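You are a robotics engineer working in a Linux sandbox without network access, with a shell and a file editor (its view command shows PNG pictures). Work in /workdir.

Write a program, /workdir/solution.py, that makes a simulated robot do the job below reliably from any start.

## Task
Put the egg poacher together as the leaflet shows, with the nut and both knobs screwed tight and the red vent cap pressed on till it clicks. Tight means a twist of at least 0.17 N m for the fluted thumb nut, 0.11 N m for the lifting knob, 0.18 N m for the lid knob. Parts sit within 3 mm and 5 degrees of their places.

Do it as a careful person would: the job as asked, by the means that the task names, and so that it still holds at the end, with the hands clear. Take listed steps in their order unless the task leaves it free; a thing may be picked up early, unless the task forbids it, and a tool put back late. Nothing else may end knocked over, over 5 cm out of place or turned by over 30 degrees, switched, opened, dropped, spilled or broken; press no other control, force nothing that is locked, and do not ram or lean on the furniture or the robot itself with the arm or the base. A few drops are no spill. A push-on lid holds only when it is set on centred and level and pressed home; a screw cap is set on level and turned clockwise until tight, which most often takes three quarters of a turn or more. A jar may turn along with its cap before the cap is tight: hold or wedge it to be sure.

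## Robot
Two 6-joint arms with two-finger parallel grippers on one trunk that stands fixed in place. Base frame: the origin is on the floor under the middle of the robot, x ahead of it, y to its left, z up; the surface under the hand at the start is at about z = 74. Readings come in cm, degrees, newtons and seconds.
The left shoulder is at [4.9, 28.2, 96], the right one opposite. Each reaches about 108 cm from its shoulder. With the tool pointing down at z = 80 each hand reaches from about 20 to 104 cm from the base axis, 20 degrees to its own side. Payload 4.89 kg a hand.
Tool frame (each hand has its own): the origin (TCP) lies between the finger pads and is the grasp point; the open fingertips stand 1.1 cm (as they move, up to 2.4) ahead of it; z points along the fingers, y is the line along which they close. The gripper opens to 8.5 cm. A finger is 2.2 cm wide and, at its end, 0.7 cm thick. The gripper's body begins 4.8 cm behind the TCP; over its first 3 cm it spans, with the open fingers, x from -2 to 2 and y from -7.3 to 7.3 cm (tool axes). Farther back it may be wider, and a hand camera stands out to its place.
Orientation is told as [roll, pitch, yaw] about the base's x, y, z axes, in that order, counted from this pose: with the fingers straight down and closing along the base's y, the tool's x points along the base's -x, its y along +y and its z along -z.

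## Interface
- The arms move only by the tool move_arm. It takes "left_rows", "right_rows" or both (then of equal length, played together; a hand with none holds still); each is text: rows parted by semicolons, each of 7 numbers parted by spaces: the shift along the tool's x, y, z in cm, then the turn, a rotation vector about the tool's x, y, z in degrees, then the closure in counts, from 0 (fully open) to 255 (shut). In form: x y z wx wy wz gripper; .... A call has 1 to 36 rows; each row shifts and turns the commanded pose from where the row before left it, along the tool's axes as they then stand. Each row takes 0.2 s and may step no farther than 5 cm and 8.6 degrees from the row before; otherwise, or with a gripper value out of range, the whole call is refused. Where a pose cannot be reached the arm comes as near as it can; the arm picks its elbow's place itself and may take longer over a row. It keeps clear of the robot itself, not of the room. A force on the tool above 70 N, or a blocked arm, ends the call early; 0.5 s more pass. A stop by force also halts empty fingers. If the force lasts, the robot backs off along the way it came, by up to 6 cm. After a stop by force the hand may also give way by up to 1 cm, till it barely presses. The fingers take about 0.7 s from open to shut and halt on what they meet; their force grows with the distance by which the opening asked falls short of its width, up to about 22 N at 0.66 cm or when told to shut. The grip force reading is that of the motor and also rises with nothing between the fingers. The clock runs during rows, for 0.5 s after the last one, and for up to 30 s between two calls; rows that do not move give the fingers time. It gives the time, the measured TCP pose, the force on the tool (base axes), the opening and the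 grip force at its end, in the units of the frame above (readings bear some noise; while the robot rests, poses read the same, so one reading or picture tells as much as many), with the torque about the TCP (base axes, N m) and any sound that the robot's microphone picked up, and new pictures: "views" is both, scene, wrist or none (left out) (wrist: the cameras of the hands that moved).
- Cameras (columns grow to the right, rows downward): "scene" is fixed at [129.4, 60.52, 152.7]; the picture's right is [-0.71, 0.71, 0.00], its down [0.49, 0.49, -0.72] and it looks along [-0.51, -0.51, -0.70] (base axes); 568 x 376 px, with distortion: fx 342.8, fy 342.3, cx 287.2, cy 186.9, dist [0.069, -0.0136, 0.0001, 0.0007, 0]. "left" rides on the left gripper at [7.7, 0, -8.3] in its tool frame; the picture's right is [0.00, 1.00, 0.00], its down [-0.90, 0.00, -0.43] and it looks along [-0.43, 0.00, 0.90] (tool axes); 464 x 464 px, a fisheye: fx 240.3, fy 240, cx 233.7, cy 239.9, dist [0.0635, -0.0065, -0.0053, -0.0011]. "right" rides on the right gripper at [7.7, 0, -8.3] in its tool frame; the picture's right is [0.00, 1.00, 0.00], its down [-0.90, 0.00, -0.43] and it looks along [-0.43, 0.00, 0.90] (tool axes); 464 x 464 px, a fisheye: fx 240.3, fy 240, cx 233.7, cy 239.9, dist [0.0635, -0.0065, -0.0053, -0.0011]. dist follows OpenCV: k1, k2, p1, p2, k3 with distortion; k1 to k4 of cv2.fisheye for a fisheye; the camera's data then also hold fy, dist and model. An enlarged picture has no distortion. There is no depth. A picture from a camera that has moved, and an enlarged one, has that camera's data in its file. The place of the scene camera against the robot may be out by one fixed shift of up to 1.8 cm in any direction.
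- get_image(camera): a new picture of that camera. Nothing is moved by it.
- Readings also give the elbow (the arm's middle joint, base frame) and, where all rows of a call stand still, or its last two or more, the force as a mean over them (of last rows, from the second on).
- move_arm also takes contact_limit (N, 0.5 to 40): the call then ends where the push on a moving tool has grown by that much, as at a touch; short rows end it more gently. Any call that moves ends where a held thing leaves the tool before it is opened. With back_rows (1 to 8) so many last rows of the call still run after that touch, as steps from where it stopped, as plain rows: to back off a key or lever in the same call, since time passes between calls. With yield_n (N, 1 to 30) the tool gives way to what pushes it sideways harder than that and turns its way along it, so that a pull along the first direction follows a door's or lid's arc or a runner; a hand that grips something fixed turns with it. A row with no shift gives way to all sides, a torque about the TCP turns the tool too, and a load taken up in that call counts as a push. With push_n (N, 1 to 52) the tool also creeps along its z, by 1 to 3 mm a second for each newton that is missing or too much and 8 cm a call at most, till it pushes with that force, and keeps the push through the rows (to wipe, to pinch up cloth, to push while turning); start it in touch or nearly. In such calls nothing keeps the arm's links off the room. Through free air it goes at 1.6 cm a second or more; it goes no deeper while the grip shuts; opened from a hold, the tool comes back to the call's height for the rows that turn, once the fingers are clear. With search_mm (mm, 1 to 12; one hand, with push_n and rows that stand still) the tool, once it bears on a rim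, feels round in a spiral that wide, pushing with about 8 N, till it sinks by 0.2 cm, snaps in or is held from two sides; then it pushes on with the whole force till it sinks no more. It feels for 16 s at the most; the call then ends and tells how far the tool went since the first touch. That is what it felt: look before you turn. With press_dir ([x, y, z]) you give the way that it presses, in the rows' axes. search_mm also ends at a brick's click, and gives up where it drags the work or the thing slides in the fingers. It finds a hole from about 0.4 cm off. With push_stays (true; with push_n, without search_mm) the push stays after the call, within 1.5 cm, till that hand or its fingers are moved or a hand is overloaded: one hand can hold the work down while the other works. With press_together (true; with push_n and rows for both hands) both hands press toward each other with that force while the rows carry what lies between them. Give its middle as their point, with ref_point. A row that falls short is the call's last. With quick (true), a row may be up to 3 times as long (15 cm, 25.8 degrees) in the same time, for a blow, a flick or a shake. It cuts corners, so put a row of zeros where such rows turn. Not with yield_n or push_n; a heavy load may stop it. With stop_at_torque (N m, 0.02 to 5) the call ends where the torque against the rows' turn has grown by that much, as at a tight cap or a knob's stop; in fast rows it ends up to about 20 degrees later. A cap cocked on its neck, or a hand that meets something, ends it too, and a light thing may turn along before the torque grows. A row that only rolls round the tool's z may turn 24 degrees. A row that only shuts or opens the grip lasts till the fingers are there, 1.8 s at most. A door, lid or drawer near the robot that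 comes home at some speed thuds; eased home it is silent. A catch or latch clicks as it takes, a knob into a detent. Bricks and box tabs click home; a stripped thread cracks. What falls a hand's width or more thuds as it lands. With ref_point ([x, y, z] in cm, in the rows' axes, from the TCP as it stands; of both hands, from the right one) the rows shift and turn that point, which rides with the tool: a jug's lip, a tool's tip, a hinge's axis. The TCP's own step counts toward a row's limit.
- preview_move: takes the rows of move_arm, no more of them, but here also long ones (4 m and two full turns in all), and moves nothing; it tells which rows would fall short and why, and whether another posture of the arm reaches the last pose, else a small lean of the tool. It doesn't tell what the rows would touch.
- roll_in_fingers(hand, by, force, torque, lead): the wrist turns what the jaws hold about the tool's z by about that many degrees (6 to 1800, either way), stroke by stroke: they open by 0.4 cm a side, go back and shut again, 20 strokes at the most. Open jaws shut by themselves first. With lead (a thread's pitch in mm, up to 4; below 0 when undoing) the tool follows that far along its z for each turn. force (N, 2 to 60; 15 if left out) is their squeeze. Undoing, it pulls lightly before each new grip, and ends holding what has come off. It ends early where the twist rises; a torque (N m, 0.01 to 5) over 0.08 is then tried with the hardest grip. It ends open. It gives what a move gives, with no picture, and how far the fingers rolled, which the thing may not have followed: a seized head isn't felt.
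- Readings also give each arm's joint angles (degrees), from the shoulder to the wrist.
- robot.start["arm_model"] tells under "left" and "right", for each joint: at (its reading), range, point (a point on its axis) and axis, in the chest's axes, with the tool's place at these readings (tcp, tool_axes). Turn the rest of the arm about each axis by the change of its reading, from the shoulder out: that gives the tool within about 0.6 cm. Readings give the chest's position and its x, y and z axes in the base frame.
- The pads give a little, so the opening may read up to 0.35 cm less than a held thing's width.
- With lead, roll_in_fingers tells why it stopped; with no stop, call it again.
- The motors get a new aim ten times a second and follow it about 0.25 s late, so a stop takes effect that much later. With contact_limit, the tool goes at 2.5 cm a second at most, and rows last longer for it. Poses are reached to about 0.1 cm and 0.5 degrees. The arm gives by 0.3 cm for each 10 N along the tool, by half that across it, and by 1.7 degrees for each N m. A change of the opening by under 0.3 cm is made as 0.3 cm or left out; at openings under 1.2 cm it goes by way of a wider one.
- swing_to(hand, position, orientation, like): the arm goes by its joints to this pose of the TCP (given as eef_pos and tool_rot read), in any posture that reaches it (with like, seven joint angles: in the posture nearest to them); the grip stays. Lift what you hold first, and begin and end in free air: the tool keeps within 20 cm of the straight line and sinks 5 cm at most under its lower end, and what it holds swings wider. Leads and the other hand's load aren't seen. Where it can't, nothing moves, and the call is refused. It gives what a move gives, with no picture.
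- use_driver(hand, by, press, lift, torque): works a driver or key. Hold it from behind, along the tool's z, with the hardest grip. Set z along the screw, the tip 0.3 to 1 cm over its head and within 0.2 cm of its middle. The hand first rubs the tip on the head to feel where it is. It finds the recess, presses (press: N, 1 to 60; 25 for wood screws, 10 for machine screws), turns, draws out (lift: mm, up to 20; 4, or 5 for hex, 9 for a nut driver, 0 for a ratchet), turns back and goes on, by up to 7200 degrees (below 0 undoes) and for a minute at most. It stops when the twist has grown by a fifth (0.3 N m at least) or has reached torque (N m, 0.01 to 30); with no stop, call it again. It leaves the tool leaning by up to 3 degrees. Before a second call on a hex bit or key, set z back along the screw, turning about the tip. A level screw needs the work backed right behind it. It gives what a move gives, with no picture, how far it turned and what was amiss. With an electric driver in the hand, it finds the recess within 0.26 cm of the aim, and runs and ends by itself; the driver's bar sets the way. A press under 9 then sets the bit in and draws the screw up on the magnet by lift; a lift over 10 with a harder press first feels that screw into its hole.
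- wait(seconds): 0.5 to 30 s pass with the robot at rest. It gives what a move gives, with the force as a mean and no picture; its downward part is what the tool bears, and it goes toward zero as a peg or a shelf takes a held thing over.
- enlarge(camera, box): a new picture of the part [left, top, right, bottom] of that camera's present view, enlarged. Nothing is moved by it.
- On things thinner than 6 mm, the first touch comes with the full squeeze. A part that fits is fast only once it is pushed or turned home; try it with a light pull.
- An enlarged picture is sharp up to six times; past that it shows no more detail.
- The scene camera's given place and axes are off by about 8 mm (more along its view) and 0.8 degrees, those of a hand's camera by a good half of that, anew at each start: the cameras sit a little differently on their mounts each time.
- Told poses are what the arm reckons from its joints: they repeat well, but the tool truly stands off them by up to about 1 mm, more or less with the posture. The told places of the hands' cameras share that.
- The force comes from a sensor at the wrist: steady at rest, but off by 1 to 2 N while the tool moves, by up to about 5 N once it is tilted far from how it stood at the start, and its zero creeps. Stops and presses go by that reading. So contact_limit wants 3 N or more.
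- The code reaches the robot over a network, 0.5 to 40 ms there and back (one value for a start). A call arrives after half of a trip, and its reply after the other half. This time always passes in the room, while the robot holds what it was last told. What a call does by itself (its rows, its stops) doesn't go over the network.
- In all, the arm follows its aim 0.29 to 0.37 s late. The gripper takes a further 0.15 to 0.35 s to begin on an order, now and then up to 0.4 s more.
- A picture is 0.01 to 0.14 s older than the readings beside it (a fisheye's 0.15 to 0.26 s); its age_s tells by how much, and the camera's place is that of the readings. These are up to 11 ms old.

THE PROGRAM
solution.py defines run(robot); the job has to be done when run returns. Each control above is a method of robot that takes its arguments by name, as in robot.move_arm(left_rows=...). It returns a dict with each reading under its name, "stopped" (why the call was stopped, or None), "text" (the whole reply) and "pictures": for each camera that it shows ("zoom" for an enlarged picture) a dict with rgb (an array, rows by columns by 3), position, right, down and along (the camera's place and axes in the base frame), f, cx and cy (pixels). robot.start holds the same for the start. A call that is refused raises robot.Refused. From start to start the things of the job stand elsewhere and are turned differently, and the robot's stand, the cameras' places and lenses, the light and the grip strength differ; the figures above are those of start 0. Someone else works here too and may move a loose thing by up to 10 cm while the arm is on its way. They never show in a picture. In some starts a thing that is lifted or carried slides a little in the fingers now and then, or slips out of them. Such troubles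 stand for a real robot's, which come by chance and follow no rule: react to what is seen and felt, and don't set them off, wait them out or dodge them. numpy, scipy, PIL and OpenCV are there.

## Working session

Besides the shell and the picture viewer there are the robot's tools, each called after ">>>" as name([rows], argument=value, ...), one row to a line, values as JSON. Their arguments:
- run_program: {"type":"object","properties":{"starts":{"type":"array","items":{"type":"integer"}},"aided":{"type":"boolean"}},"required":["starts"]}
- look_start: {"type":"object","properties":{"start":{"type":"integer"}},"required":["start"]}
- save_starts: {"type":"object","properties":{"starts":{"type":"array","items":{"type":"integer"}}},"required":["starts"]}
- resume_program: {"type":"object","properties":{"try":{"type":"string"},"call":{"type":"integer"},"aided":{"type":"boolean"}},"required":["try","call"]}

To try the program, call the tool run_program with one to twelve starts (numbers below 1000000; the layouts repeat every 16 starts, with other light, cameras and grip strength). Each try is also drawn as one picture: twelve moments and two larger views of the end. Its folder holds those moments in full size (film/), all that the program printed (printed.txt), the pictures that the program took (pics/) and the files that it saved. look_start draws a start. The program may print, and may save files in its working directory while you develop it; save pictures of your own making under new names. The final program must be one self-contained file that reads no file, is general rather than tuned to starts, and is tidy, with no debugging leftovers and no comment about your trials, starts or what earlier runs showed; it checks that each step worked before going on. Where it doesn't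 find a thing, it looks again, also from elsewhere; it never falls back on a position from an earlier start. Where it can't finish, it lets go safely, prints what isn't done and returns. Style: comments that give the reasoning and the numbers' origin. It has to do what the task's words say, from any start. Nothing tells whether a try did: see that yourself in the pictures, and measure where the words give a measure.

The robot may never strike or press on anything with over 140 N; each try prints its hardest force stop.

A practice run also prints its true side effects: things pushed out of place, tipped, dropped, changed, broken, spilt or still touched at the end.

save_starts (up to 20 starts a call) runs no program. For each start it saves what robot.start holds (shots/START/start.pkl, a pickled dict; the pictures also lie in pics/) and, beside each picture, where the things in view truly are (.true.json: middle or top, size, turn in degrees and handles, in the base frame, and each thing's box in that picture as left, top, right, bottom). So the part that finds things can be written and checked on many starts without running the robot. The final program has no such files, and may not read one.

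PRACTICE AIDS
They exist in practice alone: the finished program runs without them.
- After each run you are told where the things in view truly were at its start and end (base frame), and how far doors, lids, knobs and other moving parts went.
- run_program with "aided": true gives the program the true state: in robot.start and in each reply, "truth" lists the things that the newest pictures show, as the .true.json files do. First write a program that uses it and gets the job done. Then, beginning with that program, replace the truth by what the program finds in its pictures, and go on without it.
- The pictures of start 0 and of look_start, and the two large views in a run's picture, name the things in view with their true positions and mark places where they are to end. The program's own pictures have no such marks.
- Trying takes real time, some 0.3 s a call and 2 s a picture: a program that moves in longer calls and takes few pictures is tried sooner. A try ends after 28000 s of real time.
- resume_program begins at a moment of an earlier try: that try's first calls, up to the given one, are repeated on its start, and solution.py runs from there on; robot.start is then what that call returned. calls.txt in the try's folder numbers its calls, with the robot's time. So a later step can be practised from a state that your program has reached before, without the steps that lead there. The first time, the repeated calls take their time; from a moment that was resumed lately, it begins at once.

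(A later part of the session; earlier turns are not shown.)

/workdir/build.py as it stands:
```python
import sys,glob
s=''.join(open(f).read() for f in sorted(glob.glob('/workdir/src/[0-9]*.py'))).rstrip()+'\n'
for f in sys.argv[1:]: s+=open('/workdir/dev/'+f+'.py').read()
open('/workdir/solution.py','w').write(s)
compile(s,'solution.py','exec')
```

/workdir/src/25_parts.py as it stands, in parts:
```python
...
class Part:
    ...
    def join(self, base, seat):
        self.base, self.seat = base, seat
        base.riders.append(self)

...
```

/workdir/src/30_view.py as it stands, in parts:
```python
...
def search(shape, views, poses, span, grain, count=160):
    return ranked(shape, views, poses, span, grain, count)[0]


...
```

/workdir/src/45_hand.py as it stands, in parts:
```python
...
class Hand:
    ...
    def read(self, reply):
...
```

>>> run_program(starts=[104,105,106,107,108,109,110,111,112,113,114,115])

```text
start 104: the program ran to its end; ended at 1336 s after 683 calls; force stops 0; side effects: none; picture: runs/046_start104/film.png
truly, at the start (base frame, cm): poacher pan middle [56.3, 18.0, 77.5], turned 87.0 degrees; pan handle middle [62.9, 57.8, 74.8], turned -4.0 degrees; three-armed trivet middle [39.4, 55.8, 76.9], turned -156.0 degrees; cup plate middle [40.4, -17.1, 74.9], turned -113.0 degrees; poaching cup middle [65.3, 36.8, 76.4], turned 77.0 degrees; poaching cup middle [63.9, 48.0, 76.4], turned 130.0 degrees; poaching cup middle [87.5, 22.9, 76.4], turned 175.0 degrees; poaching cup middle [72.3, 68.9, 76.4], turned 103.0 degrees; poacher lid middle [73.2, -8.7, 77.4], turned -165.0 degrees; finger guard middle [49.4, -1.1, 74.6], turned 88.0 degrees; fluted thumb nut middle [77.4, 41.0, 75.2], turned -164.0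 degrees; lifting knob middle [49.4, 36.3, 75.2], turned -72.0 degrees; lid knob middle [61.5, -25.2, 75.5], turned 74.0 degrees; vent cap middle [74.6, 12.3, 74.8], turned 149.0 degrees; leaflet middle [30.9, 20.8, 87.3], turned 90.0 degrees
truly, at the end (base frame, cm): poacher pan middle [56.2, 18.0, 77.5], turned 87.0 degrees; pan handle middle [57.1, 34.0, 79.4], turned 87.0 degrees; three-armed trivet middle [54.1, 15.3, 77.4], turned 88.0 degrees; cup plate middle [56.1, 15.2, 78.6], turned -93.0 degrees; poaching cup middle [59.6, 11.4, 77.8], turned -46.0 degrees; poaching cup middle [52.3, 11.8, 77.8], turned -137.0 degrees; poaching cup middle [52.6, 19.1, 77.8], turned 131.0 degrees; poaching cup middle [59.9, 18.7, 77.8], turned 42.0 degrees; poacher lid middle [56.2, 15.1, 83.7], turned 87.0 degrees; finger guard middle [56.2, 15.1, 85.8], turned 107.0 degrees; fluted thumb nut middle [56.8, 28.8, 81.4], turned -162.0 degrees; lifting knob middle [56.1, 15.3, 80.8], turned -51.0 degrees; lid knob middle [56.2, 15.1, 87.9], turned 112.0 degrees; vent cap middle [62.2, 14.8, 84.2], turned 161.0 degrees
Trying again, since the handle has slipped out of the fingers.
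Trying again, since the lifting knob has slid in the fingers.
Trying again, since the cup has slipped out of the fingers.
Trying again, since the cup has slipped out of the fingers.
Trying again, since the cup was not gripped.
The egg poacher is put together.

start 105: the program ran to its end; ended at 1464 s after 749 calls; force stops 0; side effects: none; picture: runs/046_start105/film.png
truly, at the start (base frame, cm): poacher pan middle [84.0, 12.8, 77.5], turned 90.0 degrees; pan handle middle [102.1, 22.1, 74.8], turned 60.0 degrees; three-armed trivet middle [58.1, 54.6, 76.9], turned -28.0 degrees; cup plate middle [57.0, -20.8, 74.9], turned -90.0 degrees; poaching cup middle [70.3, 26.2, 76.4], turned 165.0 degrees; poaching cup middle [85.4, 31.1, 76.4], turned -93.0 degrees; poaching cup middle [98.2, 43.9, 76.4], turned 61.0 degrees; poaching cup middle [76.1, 63.3, 76.4], turned 126.0 degrees; poacher lid middle [86.8, -15.7, 77.4], turned -25.0 degrees; finger guard middle [68.8, 3.6, 74.6], turned -117.0 degrees; fluted thumb nut middle [80.3, 41.1, 75.2], turned -125.0 degrees; lifting knob middle [97.7, 55.9, 75.2], turned 124.0 degrees; lid knob middle [77.7, -36.7, 75.5], turned -59.0 degrees; vent cap middle [101.1, 7.0, 74.8], turned -66.0 degrees; leaflet middle [54.1, 14.0, 87.3], turned 90.0 degrees
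truly, at the end (base frame, cm): poacher pan middle [84.0, 12.9, 77.5], turned 89.0 degrees; pan handle middle [84.3, 28.9, 79.4], turned 88.0 degrees; three-armed trivet middle [85.0, 11.7, 77.4], turned -31.0 degrees; cup plate middle [84.0, 10.0, 78.6], turned -91.0 degrees; poaching cup middle [80.3, 13.8, 77.8], turned 134.0 degrees; poaching cup middle [80.2, 6.5, 77.8], turned -136.0 degrees; poaching cup middle [87.7, 6.4, 77.8], turned -44.0 degrees; poaching cup middle [87.7, 13.6, 77.8], turned 45.0 degrees; poacher lid middle [84.2, 10.1, 83.7], turned 89.0 degrees; finger guard middle [84.1, 10.1, 85.8], turned -119.0 degrees; fluted thumb nut middle [84.2, 23.7, 81.4], turned -116.0 degrees; lifting knob middle [84.0, 10.0, 80.8], turned 138.0 degrees; lid knob middle [84.2, 10.1, 87.9], turned -38.0 degrees; vent cap middle [90.2, 9.9, 84.2], turned -87.0 degrees
The egg poacher is put together.

start 106: the program ran to its end; ended at 1546 s after 748 calls; force stops 0; side effects: none; picture: runs/046_start106/film.png
truly, at the start (base frame, cm): poacher pan middle [75.4, 2.2, 77.5], turned 86.0 degrees; pan handle middle [82.3, 28.0, 74.8], turned 88.0 degrees; three-armed trivet middle [55.5, 49.5, 76.9], turned 25.0 degrees; cup plate middle [57.8, -33.0, 74.9], turned 88.0 degrees; poaching cup middle [61.5, 11.4, 76.4], turned 165.0 degrees; poaching cup middle [101.4, 21.4, 76.4], turned 67.0 degrees; poaching cup middle [47.0, 33.3, 76.4], turned -28.0 degrees; poaching cup middle [62.8, 31.5, 76.4], turned 92.0 degrees; poacher lid middle [88.4, -25.2, 77.4], turned 167.0 degrees; finger guard middle [95.6, 0.1, 74.6], turned -89.0 degrees; fluted thumb nut middle [74.2, 32.6, 75.2], turned 108.0 degrees; lifting knob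 middle [91.5, 18.6, 75.2], turned 132.0 degrees; lid knob middle [70.8, -34.2, 75.5], turned 93.0 degrees; vent cap middle [74.8, 23.3, 74.8], turned -15.0 degrees; leaflet middle [44.1, 4.0, 87.3], turned 90.0 degrees
truly, at the end (base frame, cm): poacher pan middle [75.4, 2.2, 77.5], turned 86.0 degrees; pan handle middle [76.6, 18.2, 79.4], turned 86.0 degrees; three-armed trivet middle [76.3, 1.1, 77.4], turned -32.0 degrees; cup plate middle [75.3, -0.6, 78.6], turned 88.0 degrees; poaching cup middle [71.7, 3.2, 77.8], turned 134.0 degrees; poaching cup middle [71.5, -4.0, 77.8], turned -137.0 degrees; poaching cup middle [78.8, -4.3, 77.8], turned -47.0 degrees; poaching cup middle [79.1, 3.0, 77.8], turned 43.0 degrees; poacher lid middle [75.2, -0.8, 83.7], turned 86.0 degrees; finger guard middle [75.2, -0.8, 85.8], turned -128.0 degrees; fluted thumb nut middle [76.2, 13.0, 81.4], turned 138.0 degrees; lifting knob middle [75.2, -0.5, 80.8], turned -177.0 degrees; lid knob middle [75.2, -0.8, 87.9], turned 99.0 degrees; vent cap middle [81.2, -1.2, 84.2], turned -52.0 degrees
Trying again, since the handle has slid in the fingers.
Trying again, since the cup has slid in the fingers.
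The egg poacher is put together.

start 107: the program ran to its end; ended at 6295 s after 2364 calls; force stops 1, the hardest at 81 N; side effects: none; picture: runs/046_start107/film.png
truly, at the start (base frame, cm): poacher pan middle [78.6, -6.8, 77.5], turned -5.0 degrees; pan handle middle [79.4, 20.8, 74.8], turned 9.0 degrees; three-armed trivet middle [47.8, 28.3, 76.9], turned 89.0 degrees; cup plate middle [47.7, -39.6, 74.9], turned -14.0 degrees; poaching cup middle [58.1, 2.0, 76.4], turned 171.0 degrees; poaching cup middle [60.1, 13.3, 76.4], turned -179.0 degrees; poaching cup middle [87.1, 12.4, 76.4], turned 173.0 degrees; poaching cup middle [62.3, 41.9, 76.4], turned -96.0 degrees; poacher lid middle [79.5, -34.4, 77.4], turned -18.0 degrees; finger guard middle [60.7, -23.3, 74.6], turned 72.0 degrees; fluted thumb nut middle [71.5, 8.4, 75.2], turned -37.0 degrees; lifting knob middle [66.3, 32.6, 75.2], turned -143.0 degrees; lid knob middle [73.6, -52.8, 75.5], turned -146.0 degrees; vent cap middle [60.1, -15.4, 74.8], turned -73.0 degrees; leaflet middle [40.6, -5.3, 87.3], turned 91.0 degrees
truly, at the end (base frame, cm): poacher pan middle [78.7, -6.8, 77.5], turned -4.0 degrees; pan handle middle [94.7, -8.0, 79.4], turned -5.0 degrees; cup plate middle [75.9, -6.6, 78.6], turned -4.0 degrees; poaching cup middle [79.3, -10.4, 77.8], turned -49.0 degrees; poaching cup middle [72.0, -10.1, 77.8], turned -139.0 degrees; poaching cup middle [72.5, -2.6, 77.8], turned 132.0 degrees; poaching cup middle [79.9, -3.2, 77.8], turned 41.0 degrees; poacher lid middle [75.8, -6.5, 83.7], turned 77.0 degrees; finger guard middle [75.8, -6.6, 85.8], turned -180.0 degrees; fluted thumb nut middle [89.5, -7.5, 81.4], turned -102.0 degrees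; lifting knob middle [75.8, -6.5, 80.8], turned -117.0 degrees; lid knob middle [75.8, -6.5, 88.3], turned -139.0 degrees; vent cap middle [60.1, -15.4, 74.8], turned -73.0 degrees; churn paddle middle [55.0, 79.0, 75.5], turned 115.0 degrees
Trying again, since the cup has slipped out of the fingers.
Trying again, since the cup has slid in the fingers.
Trying again, since the cup is not where it was.
Trying again, since the cup has slid in the fingers.
Trying again, since the lid knob was stuck above its seat.
Trying again, since the lid knob is not where it was.
Trying again, since the lid knob was stuck above its seat.
Trying again, since the lid knob is not in its place.
Trying again, since the lid knob is not where it was.
Trying again, since the lid knob was not found again.
Trying again, since the lid knob was not gripped.
Trying again, since a move was refused: row 1 steps farther than a row can; nothing moved.
Trying again, since the lid knob is not where it was.
Trying again, since the lid knob is not where it was.
Trying again, since the lid knob was not found again.
Trying again, since the lid knob was not found again.
Trying again, since the lid knob was not found again.
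Trying again, since no way was found to move the lid knob.
Stopped, since the lid knob could not be fitted. Not done: lid knob, vent cap

start 108: the program ran to its end; ended at 1287 s after 667 calls; force stops 0; side effects: none; picture: runs/046_start108/film.png
truly, at the start (base frame, cm): poacher pan middle [74.0, -2.2, 77.5], turned 90.0 degrees; pan handle middle [89.4, 17.2, 74.8], turned -167.0 degrees; three-armed trivet middle [53.1, 47.3, 76.9], turned -12.0 degrees; cup plate middle [55.9, -47.6, 74.9], turned 62.0 degrees; poaching cup middle [60.7, 9.5, 76.4], turned 150.0 degrees; poaching cup middle [51.9, 29.4, 76.4], turned 105.0 degrees; poaching cup middle [69.3, 33.4, 76.4], turned 171.0 degrees; poaching cup middle [79.0, 47.5, 76.4], turned 42.0 degrees; poacher lid middle [92.4, -28.6, 77.4], turned -173.0 degrees; finger guard middle [70.0, -24.5, 74.6], turned 109.0 degrees; fluted thumb nut middle [71.3, 15.6, 75.2], turned 142.0 degrees; lifting knob middle [89.2, 26.3, 75.2], turned -25.0 degrees; lid knob middle [83.8, -46.2, 75.5], turned -49.0 degrees; vent cap middle [94.8, -9.3, 74.8], turned 104.0 degrees; leaflet middle [44.1, -1.0, 87.3], turned 90.0 degrees
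truly, at the end (base frame, cm): poacher pan middle [73.9, -2.2, 77.5], turned 89.0 degrees; pan handle middle [74.2, 13.9, 79.4], turned 89.0 degrees; three-armed trivet middle [74.8, -3.2, 77.4], turned -31.0 degrees; cup plate middle [73.8, -4.9, 78.6], turned 89.0 degrees; poaching cup middle [70.3, -1.2, 77.8], turned 134.0 degrees; poaching cup middle [77.7, -1.4, 77.8], turned 44.0 degrees; poaching cup middle [70.0, -8.6, 77.8], turned -136.0 degrees; poaching cup middle [77.5, -8.7, 77.8], turned -46.0 degrees; poacher lid middle [74.0, -5.0, 83.7], turned 91.0 degrees; finger guard middle [74.0, -5.0, 85.8], turned 115.0 degrees; fluted thumb nut middle [74.1, 8.6, 81.4], turned -81.0 degrees; lifting knob middle [73.8, -4.9, 80.8], turned 2.0 degrees; lid knob middle [74.0, -5.0, 87.9], turned -20.0 degrees; vent cap middle [80.0, -4.9, 84.2], turned 75.0 degrees
Trying again, since the nut has slid in the fingers.
The egg poacher is put together.

start 109: the program ran to its end; ended at 1110 s after 589 calls; force stops 0; side effects: none; picture: runs/046_start109/film.png
truly, at the start (base frame, cm): poacher pan middle [65.0, -1.3, 77.5], turned 86.0 degrees; pan handle middle [95.8, 19.2, 74.8], turned 3.0 degrees; three-armed trivet middle [54.9, 39.8, 76.9], turned 90.0 degrees; cup plate middle [44.0, -38.7, 74.9], turned 83.0 degrees; poaching cup middle [81.9, 7.3, 76.4], turned -112.0 degrees; poaching cup middle [63.3, 20.7, 76.4], turned -8.0 degrees; poaching cup middle [75.3, 20.1, 76.4], turned -150.0 degrees; poaching cup middle [64.0, 53.6, 76.4], turned 15.0 degrees; poacher lid middle [72.5, -29.5, 77.4], turned -30.0 degrees; finger guard middle [58.9, -23.7, 74.6], turned 72.0 degrees; fluted thumb nut middle [81.0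, 34.5, 75.2], turned -113.0 degrees; lifting knob middle [73.9, 31.8, 75.2], turned -169.0 degrees; lid knob middle [70.4, -51.1, 75.5], turned -177.0 degrees; vent cap middle [53.9, 16.3, 74.8], turned 44.0 degrees; leaflet middle [40.6, -1.3, 87.3], turned 92.0 degrees
truly, at the end (base frame, cm): poacher pan middle [65.0, -1.3, 77.5], turned 86.0 degrees; pan handle middle [65.9, 14.8, 79.4], turned 87.0 degrees; three-armed trivet middle [62.7, -4.0, 77.4], turned 87.0 degrees; cup plate middle [64.7, -4.1, 78.6], turned 87.0 degrees; poaching cup middle [60.9, -7.5, 77.8], turned -139.0 degrees; poaching cup middle [68.3, -8.0, 77.8], turned -49.0 degrees; poaching cup middle [61.3, -0.2, 77.8], turned 133.0 degrees; poaching cup middle [68.8, -0.7, 77.8], turned 41.0 degrees; poacher lid middle [64.8, -4.0, 83.7], turned 85.0 degrees; finger guard middle [64.8, -4.0, 85.8], turned 96.0 degrees; fluted thumb nut middle [65.7, 9.5, 81.4], turned -133.0 degrees; lifting knob middle [64.7, -4.1, 80.8], turned -119.0 degrees; lid knob middle [64.8, -4.0, 87.9], turned -142.0 degrees; vent cap middle [70.7, -4.5, 84.2], turned -7.0 degrees
The egg poacher is put together.

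start 110: the program ran to its end; ended at 1247 s after 659 calls; force stops 0; side effects: none; picture: runs/046_start110/film.png
truly, at the start (base frame, cm): poacher pan middle [67.2, -4.6, 77.5], turned 91.0 degrees; pan handle middle [85.8, 1.5, 74.8], turned -77.0 degrees; three-armed trivet middle [37.7, 32.1, 76.9], turned 4.0 degrees; cup plate middle [43.9, -44.5, 74.9], turned -146.0 degrees; poaching cup middle [52.0, 6.1, 76.4], turned 169.0 degrees; poaching cup middle [52.3, 32.9, 76.4], turned -105.0 degrees; poaching cup middle [73.3, 17.3, 76.4], turned -88.0 degrees; poaching cup middle [81.1, 45.8, 76.4], turned -70.0 degrees; poacher lid middle [76.6, -38.7, 77.4], turned -168.0 degrees; finger guard middle [50.0, -6.5, 74.6], turned -161.0 degrees; fluted thumb nut middle [60.0, 40.8, 75.2], turned 67.0 degrees; lifting knob middle [61.1, 23.5, 75.2], turned 26.0 degrees; lid knob middle [65.3, -57.6, 75.5], turned -107.0 degrees; vent cap middle [56.0, 16.0, 74.8], turned -112.0 degrees; leaflet middle [34.3, -3.3, 87.3], turned 90.0 degrees
truly, at the end (base frame, cm): poacher pan middle [67.2, -4.5, 77.5], turned 90.0 degrees; pan handle middle [67.3, 11.6, 79.4], turned 89.0 degrees; three-armed trivet middle [68.2, -5.6, 77.4], turned -29.0 degrees; cup plate middle [67.2, -7.3, 78.6], turned -90.0 degrees; poaching cup middle [63.6, -3.6, 77.8], turned 135.0 degrees; poaching cup middle [63.6, -10.9, 77.8], turned -135.0 degrees; poaching cup middle [70.9, -11.0, 77.8], turned -45.0 degrees; poaching cup middle [70.9, -3.6, 77.8], turned 46.0 degrees; poacher lid middle [67.4, -7.3, 83.7], turned 91.0 degrees; finger guard middle [67.3, -7.4, 85.8], turned -175.0 degrees; fluted thumb nut middle [67.2, 6.3, 81.4], turned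 37.0 degrees; lifting knob middle [67.2, -7.3, 80.8], turned 49.0 degrees; lid knob middle [67.4, -7.3, 87.9], turned -75.0 degrees; vent cap middle [73.4, -7.2, 84.2], turned -155.0 degrees; churn paddle middle [50.0, 79.0, 75.5], turned 115.0 degrees
Trying again, since the lid knob has slid in the fingers.
The egg poacher is put together.

start 111: the program ran to its end; ended at 1487 s after 794 calls; force stops 0; side effects: none; picture: runs/046_start111/film.png
truly, at the start (base frame, cm): poacher pan middle [79.0, -2.2, 77.5], turned 90.0 degrees; pan handle middle [97.0, -4.9, 74.8], turned -102.0 degrees; three-armed trivet middle [53.1, 40.7, 76.9], turned -118.0 degrees; cup plate middle [53.3, -35.4, 74.9], turned 2.0 degrees; poaching cup middle [66.9, 7.6, 76.4], turned 164.0 degrees; poaching cup middle [101.5, 14.1, 76.4], turned 81.0 degrees; poaching cup middle [78.8, 29.5, 76.4], turned 118.0 degrees; poaching cup middle [97.5, 26.0, 76.4], turned 115.0 degrees; poacher lid middle [92.7, -29.8, 77.4], turned -170.0 degrees; finger guard middle [71.7, -27.0, 74.6], turned 128.0 degrees; fluted thumb nut middle [99.5, 42.8, 75.2], turned 20.0 degrees; lifting knob middle [72.6, 37.5, 75.2], turned -145.0 degrees; lid knob middle [69.9, -42.3, 75.5], turned -144.0 degrees; vent cap middle [82.8, 21.7, 74.8], turned -8.0 degrees; leaflet middle [50.7, -1.4, 87.3], turned 90.0 degrees
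truly, at the end (base frame, cm): poacher pan middle [78.9, -2.1, 77.5], turned 90.0 degrees; pan handle middle [78.9, 14.0, 79.4], turned 90.0 degrees; three-armed trivet middle [79.9, -6.7, 77.4], turned -149.0 degrees; cup plate middle [78.9, -4.9, 78.6], turned 1.0 degrees; poaching cup middle [82.5, -1.4, 77.8], turned 45.0 degrees; poaching cup middle [75.1, -1.3, 77.8], turned 135.0 degrees; poaching cup middle [75.3, -8.7, 77.8], turned -134.0 degrees; poaching cup middle [82.6, -8.6, 77.8], turned -45.0 degrees; poacher lid middle [79.1, -4.9, 83.7], turned 92.0 degrees; finger guard middle [79.2, -4.9, 85.8], turned 144.0 degrees; fluted thumb nut middle [78.9, 8.7, 81.4], turned 5.0 degrees; lifting knob middle [78.8, -5.0, 80.8], turned -114.0 degrees; lid knob middle [79.1, -4.9, 87.9], turned 160.0 degrees; vent cap middle [85.1, -4.7, 84.2], turned -36.0 degrees
Trying again, since the handle has slid in the fingers.
Trying again, since the handle has slid in the fingers.
The egg poacher is put together.

start 112: the program ran to its end; ended at 1455 s after 727 calls; force stops 0; side effects: none; picture: runs/046_start112/film.png
truly, at the start (base frame, cm): poacher pan middle [79.6, 0.1, 77.5], turned 95.0 degrees; pan handle middle [99.6, 29.5, 74.8], turned 104.0 degrees; three-armed trivet middle [54.4, 38.7, 76.9], turned -8.0 degrees; cup plate middle [54.9, -39.3, 74.9], turned -82.0 degrees; poaching cup middle [63.6, -4.1, 76.4], turned -2.0 degrees; poaching cup middle [82.0, 24.0, 76.4], turned -59.0 degrees; poaching cup middle [75.7, 37.6, 76.4], turned 1.0 degrees; poaching cup middle [91.2, 49.1, 76.4], turned -158.0 degrees; poacher lid middle [97.4, -27.1, 77.4], turned -101.0 degrees; finger guard middle [68.6,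 -19.4, 74.6], turned -118.0 degrees; fluted thumb nut middle [73.6, 17.3, 75.2], turned 156.0 degrees; lifting knob middle [100.4, 10.5, 75.2], turned -27.0 degrees; lid knob middle [81.4, -26.5, 75.5], turned -168.0 degrees; vent cap middle [71.9, 24.3, 74.8], turned 58.0 degrees; leaflet middle [49.1, -1.0, 87.3], turned 90.0 degrees
truly, at the end (base frame, cm): poacher pan middle [79.6, 0.1, 77.5], turned 95.0 degrees; pan handle middle [78.1, 16.1, 79.4], turned 96.0 degrees; three-armed trivet middle [80.6, -0.8, 77.4], turned -24.0 degrees; cup plate middle [79.9, -2.6, 78.6], turned -84.0 degrees; poaching cup middle [83.9, -5.8, 77.8], turned -39.0 degrees; poaching cup middle [76.6, -6.6, 77.8], turned -130.0 degrees; poaching cup middle [83.2, 1.4, 77.8], turned 51.0 degrees; poaching cup middle [75.8, 0.7, 77.8], turned 142.0 degrees; poacher lid middle [79.8, -2.8, 83.7], turned 96.0 degrees; finger guard middle [79.8, -2.8, 85.8], turned -113.0 degrees; fluted thumb nut middle [78.7, 10.9, 81.4], turned 42.0 degrees; lifting knob middle [79.8, -2.6, 80.8], turned -66.0 degrees; lid knob middle [79.8, -2.8, 87.9], turned -151.0 degrees; vent cap middle [85.8, -2.1, 84.2], turned 50.0 degrees
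Trying again, since the nut has slipped out of the fingers.
Trying again, since the lid has slid in the fingers.
The egg poacher is put together.

start 113: the program ran to its end; ended at 7523 s after 2745 calls; force stops 0; side effects: none; picture: runs/046_start113/film.png
truly, at the start (base frame, cm): poacher pan middle [69.0, 2.8, 77.5], turned 90.0 degrees; pan handle middle [82.5, 28.3, 74.8], turned -26.0 degrees; three-armed trivet middle [40.6, 35.6, 76.9], turned 91.0 degrees; cup plate middle [53.3, -34.4, 74.9], turned -77.0 degrees; poaching cup middle [66.1, 19.5, 76.4], turned -180.0 degrees; poaching cup middle [63.5, 32.4, 76.4], turned -81.0 degrees; poaching cup middle [71.1, 48.9, 76.4], turned -65.0 degrees; poaching cup middle [52.1, 52.3, 76.4], turned 41.0 degrees; poacher lid middle [83.3, -25.4, 77.4], turned -49.0 degrees; finger guard middle [59.7, -16.2, 74.6], turned 89.0 degrees; fluted thumb nut middle [88.3, 13.0, 75.2], turned 138.0 degrees; lifting knob middle [82.5, 40.1, 75.2], turned -172.0 degrees; lid knob middle [71.1, -45.3, 75.5], turned -76.0 degrees; vent cap middle [72.3, 37.1, 74.8], turned 174.0 degrees; leaflet middle [40.4, 2.5, 87.3], turned 92.0 degrees
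truly, at the end (base frame, cm): poacher pan middle [69.8, 4.8, 77.5], turned 103.0 degrees; pan handle middle [66.2, 20.5, 79.2], turned 102.0 degrees; three-armed trivet middle [40.6, 35.6, 76.9], turned 91.0 degrees; cup plate middle [53.3, -34.4, 74.9], turned -77.0 degrees; poaching cup middle [57.7, 19.0, 76.4], turned -177.0 degrees; poaching cup middle [63.1, 42.4, 76.4], turned -80.0 degrees; poaching cup middle [71.1, 48.9, 76.4], turned -65.0 degrees; poaching cup middle [52.1, 52.3, 76.4], turned 41.0 degrees; poacher lid middle [83.3, -25.4, 77.4], turned -49.0 degrees; finger guard middle [59.7, -16.2, 74.6], turned 89.0 degrees; fluted thumb nut middle [69.8, 16.3, 75.1], turned 55.0 degrees; lifting knob middle [82.5, 40.1, 75.2], turned -172.0 degrees; lid knob middle [71.1, -45.3, 75.5], turned -76.0 degrees; vent cap middle [72.3, 37.1, 74.8], turned 174.0 degrees
Trying again, since the nut has slipped out of the fingers.
Trying again, since the nut is not where it was.
Trying again, since the nut was not found again.
Trying again, since the nut was not found again.
Trying again, since the nut was not found again.
Trying again, since no way was found to move the nut.
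Trying again, since the nut was not gripped.
Trying again, since the nut does not go in.
Trying again, since the nut has slid in the fingers.
Trying again, since the nut does not go in.
Trying again, since the pan is not where it was.
Trying again, since the nut has slipped out of the fingers.
Trying again, since the nut has slipped out of the fingers.
Trying again, since the nut has slipped out of the fingers.
Stopped, since the nut could not be fitted. Not done: nut, trivet, plate, lifting knob, cup, cup, cup, cup, lid, finger guard, lid knob, vent cap

start 114: the program ran to its end; ended at 1359 s after 720 calls; force stops 0; side effects: none; picture: runs/046_start114/film.png
truly, at the start (base frame, cm): poacher pan middle [84.0, -7.2, 77.5], turned 90.0 degrees; pan handle middle [93.3, 18.4, 74.8], turned 81.0 degrees; three-armed trivet middle [59.8, 34.4, 76.9], turned 36.0 degrees; cup plate middle [59.8, -49.6, 74.9], turned 2.0 degrees; poaching cup middle [71.8, 3.7, 76.4], turned 169.0 degrees; poaching cup middle [107.1, 12.6, 76.4], turned 153.0 degrees; poaching cup middle [80.5, 23.6, 76.4], turned -163.0 degrees; poaching cup middle [85.8, 45.6, 76.4], turned 56.0 degrees; poacher lid middle [94.7, -38.0, 77.4], turned -104.0 degrees; finger guard middle [71.8, -30.0, 74.6], turned 153.0 degrees; fluted thumb nut middle [79.7, 12.5, 75.2], turned -29.0 degrees; lifting knob middle [68.6, 15.5, 75.2], turned -127.0 degrees; lid knob middle [78.4, -42.4, 75.5], turned 12.0 degrees; vent cap middle [97.0, -7.1, 74.8], turned 41.0 degrees; leaflet middle [54.8, -3.1, 87.3], turned 91.0 degrees
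truly, at the end (base frame, cm): poacher pan middle [84.0, -7.2, 77.5], turned 90.0 degrees; pan handle middle [84.0, 8.8, 79.4], turned 90.0 degrees; three-armed trivet middle [85.0, -8.2, 77.4], turned -29.0 degrees; cup plate middle [84.1, -10.0, 78.6], turned 0.0 degrees; poaching cup middle [87.8, -13.5, 77.8], turned -46.0 degrees; poaching cup middle [80.5, -13.6, 77.8], turned -134.0 degrees; poaching cup middle [80.4, -6.3, 77.8], turned 136.0 degrees; poaching cup middle [87.8, -6.3, 77.8], turned 46.0 degrees; poacher lid middle [84.0, -9.9, 83.7], turned 90.0 degrees; finger guard middle [84.1, -10.0, 85.8], turned 173.0 degrees; fluted thumb nut middle [84.0, 3.6, 81.4], turned -37.0 degrees; lifting knob middle [84.0, -10.0, 80.8], turned -85.0 degrees; lid knob middle [84.0, -9.9, 87.9], turned 38.0 degrees; vent cap middle [90.0, -10.0, 84.2], turned 48.0 degrees
Trying again, since the vent cap is not where it was.
The egg poacher is put together.

start 115: the program ran to its end; ended at 1250 s after 661 calls; force stops 0; side effects: none; picture: runs/046_start115/film.png
truly, at the start (base frame, cm): poacher pan middle [74.0, -2.2, 77.5], turned 90.0 degrees; pan handle middle [74.6, 22.1, 74.8], turned -96.0 degrees; three-armed trivet middle [49.5, 37.1, 76.9], turned 50.0 degrees; cup plate middle [48.9, -39.0, 74.9], turned 92.0 degrees; poaching cup middle [61.2, 9.0, 76.4], turned 149.0 degrees; poaching cup middle [82.0, 23.2, 76.4], turned -179.0 degrees; poaching cup middle [99.5, 22.3, 76.4], turned -179.0 degrees; poaching cup middle [62.8, 20.3, 76.4], turned -166.0 degrees; poacher lid middle [85.1, -31.3, 77.4], turned -9.0 degrees; finger guard middle [66.3, -23.9, 74.6], turned 58.0 degrees; fluted thumb nut middle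 [81.5, 16.1, 75.2], turned -133.0 degrees; lifting knob middle [87.3, 7.2, 75.2], turned 140.0 degrees; lid knob middle [80.6, -49.0, 75.5], turned 111.0 degrees; vent cap middle [91.7, 8.3, 74.8], turned -4.0 degrees; leaflet middle [44.1, -1.0, 87.3], turned 90.0 degrees
truly, at the end (base frame, cm): poacher pan middle [74.2, -2.3, 77.5], turned 88.0 degrees; pan handle middle [74.8, 13.7, 79.4], turned 88.0 degrees; three-armed trivet middle [75.1, -3.5, 77.4], turned -33.0 degrees; cup plate middle [74.0, -5.2, 78.6], turned 89.0 degrees; poaching cup middle [77.8, -1.7, 77.8], turned 46.0 degrees; poaching cup middle [70.4, -1.5, 77.8], turned 134.0 degrees; poaching cup middle [77.6, -9.0, 77.8], turned -46.0 degrees; poaching cup middle [70.3, -8.8, 77.8], turned -137.0 degrees; poacher lid middle [74.0, -5.2, 83.7], turned 87.0 degrees; finger guard middle [74.0, -5.2, 85.8], turned 71.0 degrees; fluted thumb nut middle [74.6, 8.5, 81.4], turned -87.0 degrees; lifting knob middle [74.0, -5.2, 80.8], turned 177.0 degrees; lid knob middle [74.0, -5.2, 87.9], turned 149.0 degrees; vent cap middle [80.0, -5.5, 84.2], turned -8.0 degrees
Trying again, since the handle has slid in the fingers.
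The egg poacher is put together.
```

```bash
cd /workdir; cp solution.py final_046.py; cat > dev/xa.py <<'E'

ATTEMPTS=7
E
python3 build.py hook st tr xa; grep -n "roll_in\|wait" runs/046_start107/calls.txt | head -20; grep -n "wait" runs/046_start113/calls.txt | head
```

```text
458:458 837.4 s wait
657:657 1370.9 s roll_in_fingers
658:658 1437.0 s roll_in_fingers
731:731 1635.3 s roll_in_fingers
732:732 1703.6 s roll_in_fingers
```

>>> run_program(starts=[107,113])

```text
start 107: the program ran to its end; ended at 1381 s after 697 calls; force stops 0; side effects: none; picture: runs/047_start107/film.png
truly, at the start (base frame, cm): poacher pan middle [78.6, -6.8, 77.5], turned -5.0 degrees; pan handle middle [79.4, 20.8, 74.8], turned 9.0 degrees; three-armed trivet middle [47.8, 28.3, 76.9], turned 89.0 degrees; cup plate middle [47.7, -39.6, 74.9], turned -14.0 degrees; poaching cup middle [58.1, 2.0, 76.4], turned 171.0 degrees; poaching cup middle [60.1, 13.3, 76.4], turned -179.0 degrees; poaching cup middle [87.1, 12.4, 76.4], turned 173.0 degrees; poaching cup middle [62.3, 41.9, 76.4], turned -96.0 degrees; poacher lid middle [79.5, -34.4, 77.4], turned -18.0 degrees; finger guard middle [60.7, -23.3, 74.6], turned 72.0 degrees; fluted thumb nut middle [71.5, 8.4, 75.2], turned -37.0 degrees; lifting knob middle [66.3, 32.6, 75.2], turned -143.0 degrees; lid knob middle [73.6, -52.8, 75.5], turned -146.0 degrees; vent cap middle [60.1, -15.4, 74.8], turned -73.0 degrees; leaflet middle [40.6, -5.3, 87.3], turned 91.0 degrees
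truly, at the end (base frame, cm): poacher pan middle [78.6, -6.8, 77.5], turned -4.0 degrees; pan handle middle [94.6, -8.0, 79.4], turned -5.0 degrees; three-armed trivet middle [74.0, -7.4, 77.4], turned 118.0 degrees; cup plate middle [75.8, -6.5, 78.6], turned -2.0 degrees; poaching cup middle [79.6, -2.9, 77.8], turned 43.0 degrees; poaching cup middle [79.3, -10.2, 77.8], turned -47.0 degrees; poaching cup middle [72.3, -2.7, 77.8], turned 132.0 degrees; poaching cup middle [72.0, -10.0, 77.8], turned -139.0 degrees; poacher lid middle [75.8, -6.7, 83.7], turned -4.0 degrees; finger guard middle [75.8, -6.7, 85.8], turned 96.0 degrees; fluted thumb nut middle [89.4, -7.6, 81.4], turned -104.0 degrees; lifting knob middle [75.8, -6.5, 80.8], turned -119.0 degrees; lid knob middle [75.8, -6.7, 87.9], turned -112.0 degrees; vent cap middle [75.4, -12.7, 84.2], turned -136.0 degrees; churn paddle middle [55.0, 79.0, 75.5], turned 115.0 degrees
Trying again, since the handle was not gripped.
Trying again, since the handle has slid in the fingers.
The egg poacher is put together.

start 113: the program ran to its end; ended at 1206 s after 640 calls; force stops 0; side effects: none; picture: runs/047_start113/film.png
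truly, at the start (base frame, cm): poacher pan middle [69.0, 2.8, 77.5], turned 90.0 degrees; pan handle middle [82.5, 28.3, 74.8], turned -26.0 degrees; three-armed trivet middle [40.6, 35.6, 76.9], turned 91.0 degrees; cup plate middle [53.3, -34.4, 74.9], turned -77.0 degrees; poaching cup middle [66.1, 19.5, 76.4], turned -180.0 degrees; poaching cup middle [63.5, 32.4, 76.4], turned -81.0 degrees; poaching cup middle [71.1, 48.9, 76.4], turned -65.0 degrees; poaching cup middle [52.1, 52.3, 76.4], turned 41.0 degrees; poacher lid middle [83.3, -25.4, 77.4], turned -49.0 degrees; finger guard middle [59.7, -16.2, 74.6], turned 89.0 degrees; fluted thumb nut middle [88.3, 13.0, 75.2], turned 138.0 degrees; lifting knob middle [82.5, 40.1, 75.2], turned -172.0 degrees; lid knob middle [71.1, -45.3, 75.5], turned -76.0 degrees; vent cap middle [72.3, 37.1, 74.8], turned 174.0 degrees; leaflet middle [40.4, 2.5, 87.3], turned 92.0 degrees
truly, at the end (base frame, cm): poacher pan middle [69.0, 2.8, 77.5], turned 90.0 degrees; pan handle middle [69.0, 18.9, 79.4], turned 90.0 degrees; three-armed trivet middle [67.0, 0.1, 77.4], turned 90.0 degrees; cup plate middle [69.0, 0.0, 78.6], turned -90.0 degrees; poaching cup middle [65.3, 3.7, 77.8], turned 135.0 degrees; poaching cup middle [65.4, -3.6, 77.8], turned -135.0 degrees; poaching cup middle [72.6, 3.8, 77.8], turned 45.0 degrees; poaching cup middle [72.7, -3.6, 77.8], turned -46.0 degrees; poacher lid middle [69.0, -0.1, 83.7], turned 90.0 degrees; finger guard middle [69.0, -0.1, 85.8], turned 104.0 degrees; fluted thumb nut middle [69.0, 13.6, 81.4], turned 138.0 degrees; lifting knob middle [69.0, 0.1, 80.8], turned -175.0 degrees; lid knob middle [69.0, -0.1, 87.9], turned -40.0 degrees; vent cap middle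 [75.0, -0.1, 84.2], turned 172.0 degrees
The egg poacher is put together.
```

View /workdir/runs/046_start107/film.png

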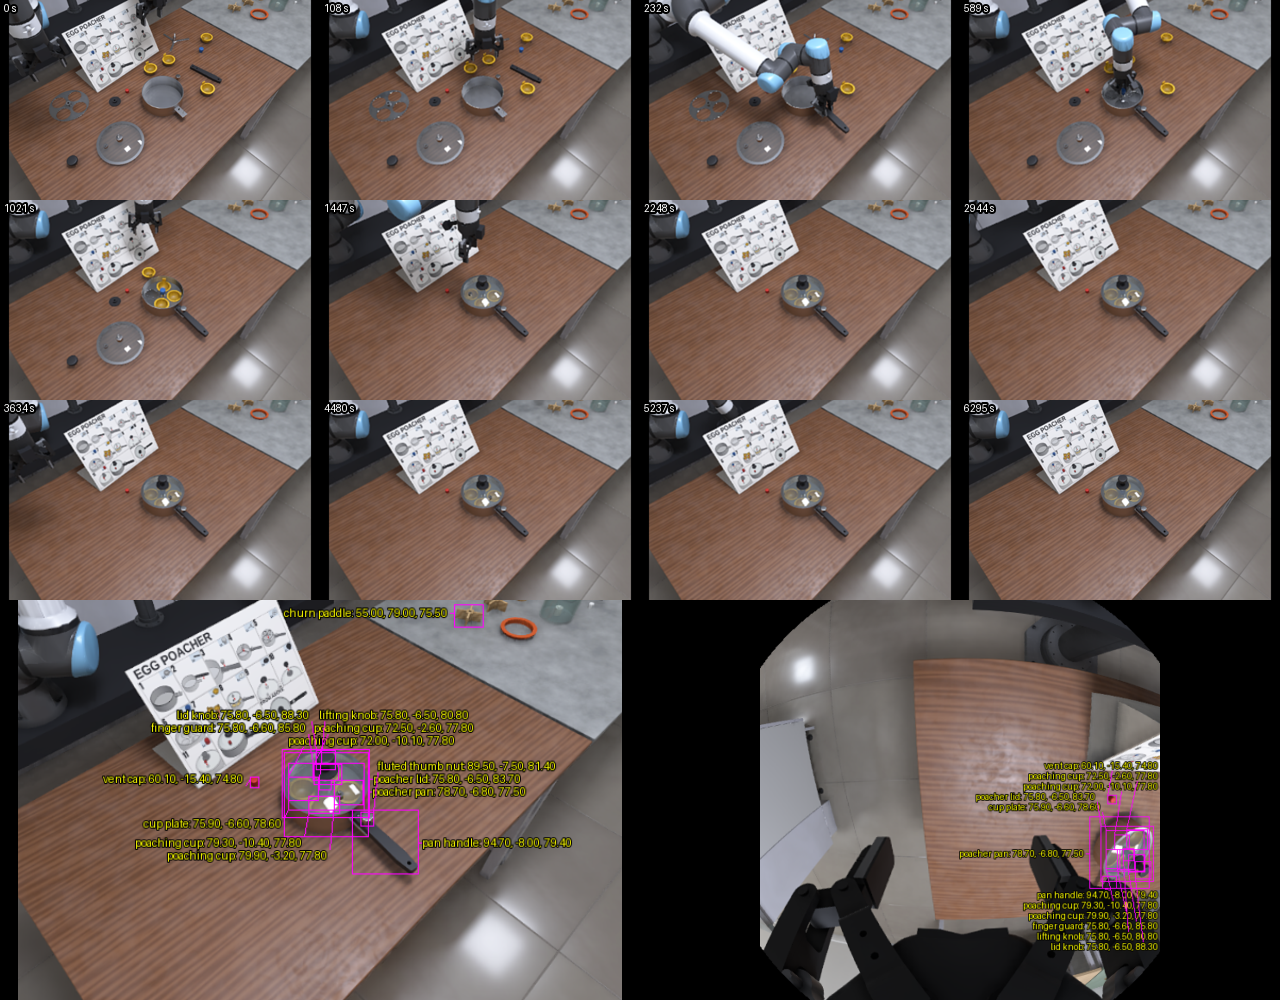

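```bash
cd /workdir; sed -n 585,760p runs/046_start107/calls.txt | awk '{printf "%s %s %s; ", $1,$2,substr($4,1,4)}' | fold -w 200; echo; ls runs/046_start107/pics | wc -l; cat runs/046_start107/pics/$(ls runs/046_start107/pics | grep zoom.json | sed -n 100p)
```

```text
585 1135.3 move; 586 1135.4 enla; 587 1140.9 move; 588 1148.0 move; 589 1148.0 enla; 590 1149.3 move; 591 1151.8 move; 592 1154.1 move; 593 1154.1 enla; 594 1156.2 move; 595 1160.7 move; 596 1160.8 en
la; 597 1160.8 enla; 598 1160.8 enla; 599 1162.7 move; 600 1163.8 move; 601 1169.9 move; 602 1172.0 move; 603 1174.2 move; 604 1176.5 move; 605 1176.5 enla; 606 1176.7 enla; 607 1183.1 move; 608 1187.
1 move; 609 1187.2 enla; 610 1188.5 move; 611 1191.0 move; 612 1193.2 move; 613 1193.2 enla; 614 1195.4 move; 615 1201.3 move; 616 1201.3 enla; 617 1201.5 enla; 618 1201.6 enla; 619 1203.5 move; 620 1
204.5 move; 621 1206.8 move; 622 1211.8 move; 623 1212.7 move; 624 1214.8 move; 625 1219.0 move; 626 1220.1 move; 627 1222.3 move; 628 1229.2 move; 629 1230.1 move; 630 1232.5 move; 631 1236.8 move; 6
32 1237.9 move; 633 1240.3 move; 634 1246.4 move; 635 1247.3 move; 636 1249.7 move; 637 1254.0 move; 638 1255.1 move; 639 1257.1 move; 640 1264.0 move; 641 1264.8 move; 642 1267.3 move; 643 1271.6 mov
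e; 644 1272.7 move; 645 1274.7 move; 646 1280.8 move; 647 1281.7 move; 648 1283.7 move; 649 1288.0 move; 650 1289.0 move; 651 1291.1 move; 652 1294.1 move; 653 1295.3 move; 654 1296.6 move; 655 1297.8
 move; 656 1298.7 move; 657 1370.9 roll; 658 1437.0 roll; 659 1438.7 move; 660 1441.0 move; 661 1446.7 move; 662 1446.7 enla; 663 1447.6 enla; 664 1450.6 move; 665 1450.6 enla; 666 1452.8 move; 667 14
52.8 get_; 668 1453.5 enla; 669 1454.1 enla; 670 1454.1 enla; 671 1457.9 move; 672 1457.9 get_; 673 1458.8 enla; 674 1459.4 enla; 675 1459.4 enla; 676 1465.8 move; 677 1465.8 get_; 678 1466.7 enla; 67
9 1467.3 enla; 680 1467.3 enla; 681 1473.6 move; 682 1478.3 move; 683 1478.3 get_; 684 1479.1 enla; 685 1479.8 enla; 686 1479.8 enla; 687 1483.4 move; 688 1483.4 get_; 689 1484.3 enla; 690 1484.9 enla
; 691 1484.9 enla; 692 1488.9 move; 693 1489.0 get_; 694 1489.7 enla; 695 1490.3 enla; 696 1490.3 enla; 697 1495.1 move; 698 1495.1 enla; 699 1496.1 enla; 700 1499.9 move; 701 1499.9 enla; 702 1500.9 
enla; 703 1505.1 move; 704 1505.1 enla; 705 1506.5 move; 706 1508.8 move; 707 1510.8 move; 708 1510.8 enla; 709 1511.9 move; 710 1514.1 move; 711 1516.8 move; 712 1517.8 move; 713 1520.1 move; 714 152
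5.8 move; 715 1526.6 move; 716 1529.1 move; 717 1533.4 move; 718 1534.4 move; 719 1536.7 move; 720 1543.6 move; 721 1544.4 move; 722 1546.5 move; 723 1550.8 move; 724 1551.8 move; 725 1553.9 move; 726
 1558.5 move; 727 1559.8 move; 728 1561.1 move; 729 1562.3 move; 730 1563.2 move; 731 1635.3 roll; 732 1703.6 roll; 733 1705.3 move; 734 1707.5 move; 735 1713.9 move; 736 1713.9 enla; 737 1714.8 enla;
 738 1718.7 move; 739 1718.7 enla; 740 1719.7 enla; 741 1723.5 move; 742 1723.6 get_; 743 1723.8 enla; 744 1730.1 move; 745 1734.8 move; 746 1734.9 get_; 747 1735.1 enla; 748 1735.7 enla; 749 1736.3 e
nla; 750 1736.9 enla; 751 1737.5 enla; 752 1741.7 move; 753 1741.8 enla; 754 1746.3 move; 755 1746.3 enla; 756 1749.2 move; 757 1749.3 enla; 758 1763.6 move; 759 1763.6 enla; 760 1769.0 move; 
2430
{"position": [64.43, -57.92, 115.39], "right": [0.0005, 1.0, -0.0013], "down": [0.9042, 0.0001, 0.427], "along": [0.427, -0.0014, -0.9042], "f": 1085.8, "cx": 875.2, "cy": 284.9, "age_s": 0.216}
```

```bash
cd /workdir; for f in runs/0{38,43,44,47}_start*/log.txt; do python3 - $f <<'E'
import sys,re
L=open(sys.argv[1]).read().split('\n')
a=[i for i,l in enumerate(L) if re.match(r'STEP \d+ lid knob',l)]
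if a:
    out=[]
    for l in L[a[-1]:]:
        if l.startswith('LOWERED lid knob'): out.append('left '+l.split()[4])
        if l.startswith('  #') and 'stop_at_torque' in l:
            p=re.search(r'p\[\S+ \S+ (\S+)\].*T\[\S+ \S+ (\S+)\]',l);out.append(p[1]+('*' if 'stopped' in l else '')+f'({p[2]})')
        if l.startswith('TIGHT '): out.append(l[:10])
        if re.match(r'STEP \d+ vent',l): break
    print(sys.argv[1][5:16],' '.join(out))
E
done
```

```text
038_start71 left -0.05 left 0.58 90.09(0.02) 89.93(0.04) 89.76(0.06) 89.71(0.06) 89.64*(-0.07) TIGHT True
038_start72 left 0.54 90.03(0.05) 89.95(0.05) 89.85(0.04) 89.83(0.03) 89.75*(-0.06) TIGHT True
038_start75 left 0.68 90.12(0.01) 90.1(0.01) 90.07(0.03) 89.92(0.01) 89.91*(-0.07) TIGHT True
038_start76 left 0.59 90.08(0.07) 90.05(0.04) 89.97(0.05) 89.82(0.04) 89.67*(-0.04) TIGHT True
038_start77 left 0.53 90.03(0.03) 89.92(0.02) 89.78(0.04) 89.7(0.04) 89.56*(-0.04) TIGHT True
038_start78 left 0.59 90.1(0.04) 90.01(0.04) 90.05*(0.0) TIGHT Fals 89.95(0.08) 89.82(0.05) 89.77*(0.04) TIGHT True
038_start79 left 0.58 90.17(0.05) 90.06(0.04) 89.92(0.04) 89.89(0.04) 89.76*(-0.03) TIGHT True
038_start80 left 0.63 90.11(0.03) 90.01(0.03) 89.91(0.04) 89.89(0.03) 89.78*(-0.07) TIGHT True
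038_start81 left 0.64 90.08(0.02) 90.0(0.02) 89.91(0.04) 89.84(0.02) 89.7*(-0.07) TIGHT True
038_start82 left 0.58 90.05(0.01) 90.0(0.01) 89.88(0.01) 89.73(0.01) 89.68*(-0.06) TIGHT True
043_start83 left 0.60 90.07(0.0) 90.04(0.0) 89.91(-0.02) 89.73(0.0) 89.58*(-0.03) TIGHT True
043_start84 left 0.59 90.04(0.01) 90.01(0.01) 89.88(0.03) 89.74(0.02) 89.61*(-0.03) TIGHT True
043_start85 left 0.59 89.94(0.03) 90.0(0.03) 89.96(0.02) 89.76(0.03) 89.64*(-0.12) TIGHT True
043_start86 left 0.59 90.19(0.06) 90.04(0.05) 89.9(0.05) 89.72(0.05) 89.67*(-0.03) TIGHT True
043_start87 left -0.00 left 0.57 90.04(0.04) 89.99(0.05) 89.86(0.05) 89.71(0.04) 89.6*(-0.04) TIGHT True
043_start88 left 0.57 90.05(0.01) 89.99(0.0) 89.91(0.02) 89.84(0.01) 89.72*(-0.05) TIGHT True
043_start90 left 0.57 90.08(0.04) 90.07(0.05) 89.96(0.04) 89.88(0.04) 89.77*(-0.09) TIGHT True
043_start92 left 0.58 90.07(0.06) 90.03(0.05) 89.94(0.06) 89.83(0.06) 89.76*(-0.07) TIGHT True
043_start93 left 0.57 90.06(0.04) 90.06(0.03) 90.01(0.04) 89.9(0.04) 89.85*(-0.04) TIGHT True
043_start94 left 0.57 90.08(0.04) 89.97(0.05) 89.84(0.04) 89.63(0.04) TIGHT Fals 89.51*(0.04) TIGHT True
044_start10 left 0.64 90.19(0.0) 90.08(0.02) 89.99(0.02) 89.95(0.01) 89.88*(-0.09) TIGHT True
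044_start10 left 0.65 90.06(0.04) 89.95(0.01) 89.89(0.03) 89.77(0.03) 89.67*(0.11) TIGHT True
044_start10 left 0.61 90.17(0.05) 90.02(0.05) 89.96(0.04) 89.96(0.05) 89.9*(-0.05) TIGHT True
044_start10 left -0.08 left 0.60 90.19(0.04) 90.12(0.04) 90.03(0.04) 89.96(0.05) 89.86*(-0.04) TIGHT True
044_start86 left 0.70 90.23(0.05) 90.1(0.04) 89.98(0.06) 89.86(0.06) 89.77*(-0.01) TIGHT True
044_start89 left 0.01 left 0.57 90.04(-0.01) 89.98(-0.01) 89.87(0.0) 89.79(-0.02) 89.69*(-0.03) TIGHT True
044_start91 left 0.56 90.07(0.06) 89.97(0.05) 89.9(0.05) 89.87(0.03) 89.85*(0.0) TIGHT True
044_start95 left 0.58 89.99(0.05) 89.94(0.04) 89.87(0.04) 89.75(0.04) 89.69*(-0.08) TIGHT True
044_start96 left 0.59 90.03(0.04) 89.91(0.03) 89.81(0.03) 89.73(0.02) 89.59*(-0.05) TIGHT True
044_start97 left 0.56 90.08(0.05) 90.03(0.05) 89.95(0.03) 89.83(0.03) 89.8*(-0.05) TIGHT True
044_start98 left 0.57 90.11(-0.01) 90.01(-0.02) 89.96(-0.02) 89.86(-0.02) 89.71*(0.01) TIGHT True
044_start99 left 0.57 89.95(0.06) 89.89(0.07) 89.75(0.07) 89.7(0.05) 89.61*(-0.04) TIGHT True
047_start10 left 0.62 90.09(0.05) 90.02(0.05) 89.93(0.05) 89.92(0.05) 89.81*(-0.06) TIGHT True
047_start11 left 0.62 90.1(0.04) 90.09(0.04) 90.03(0.06) 89.91(0.04) 89.75*(0.06) TIGHT True
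```

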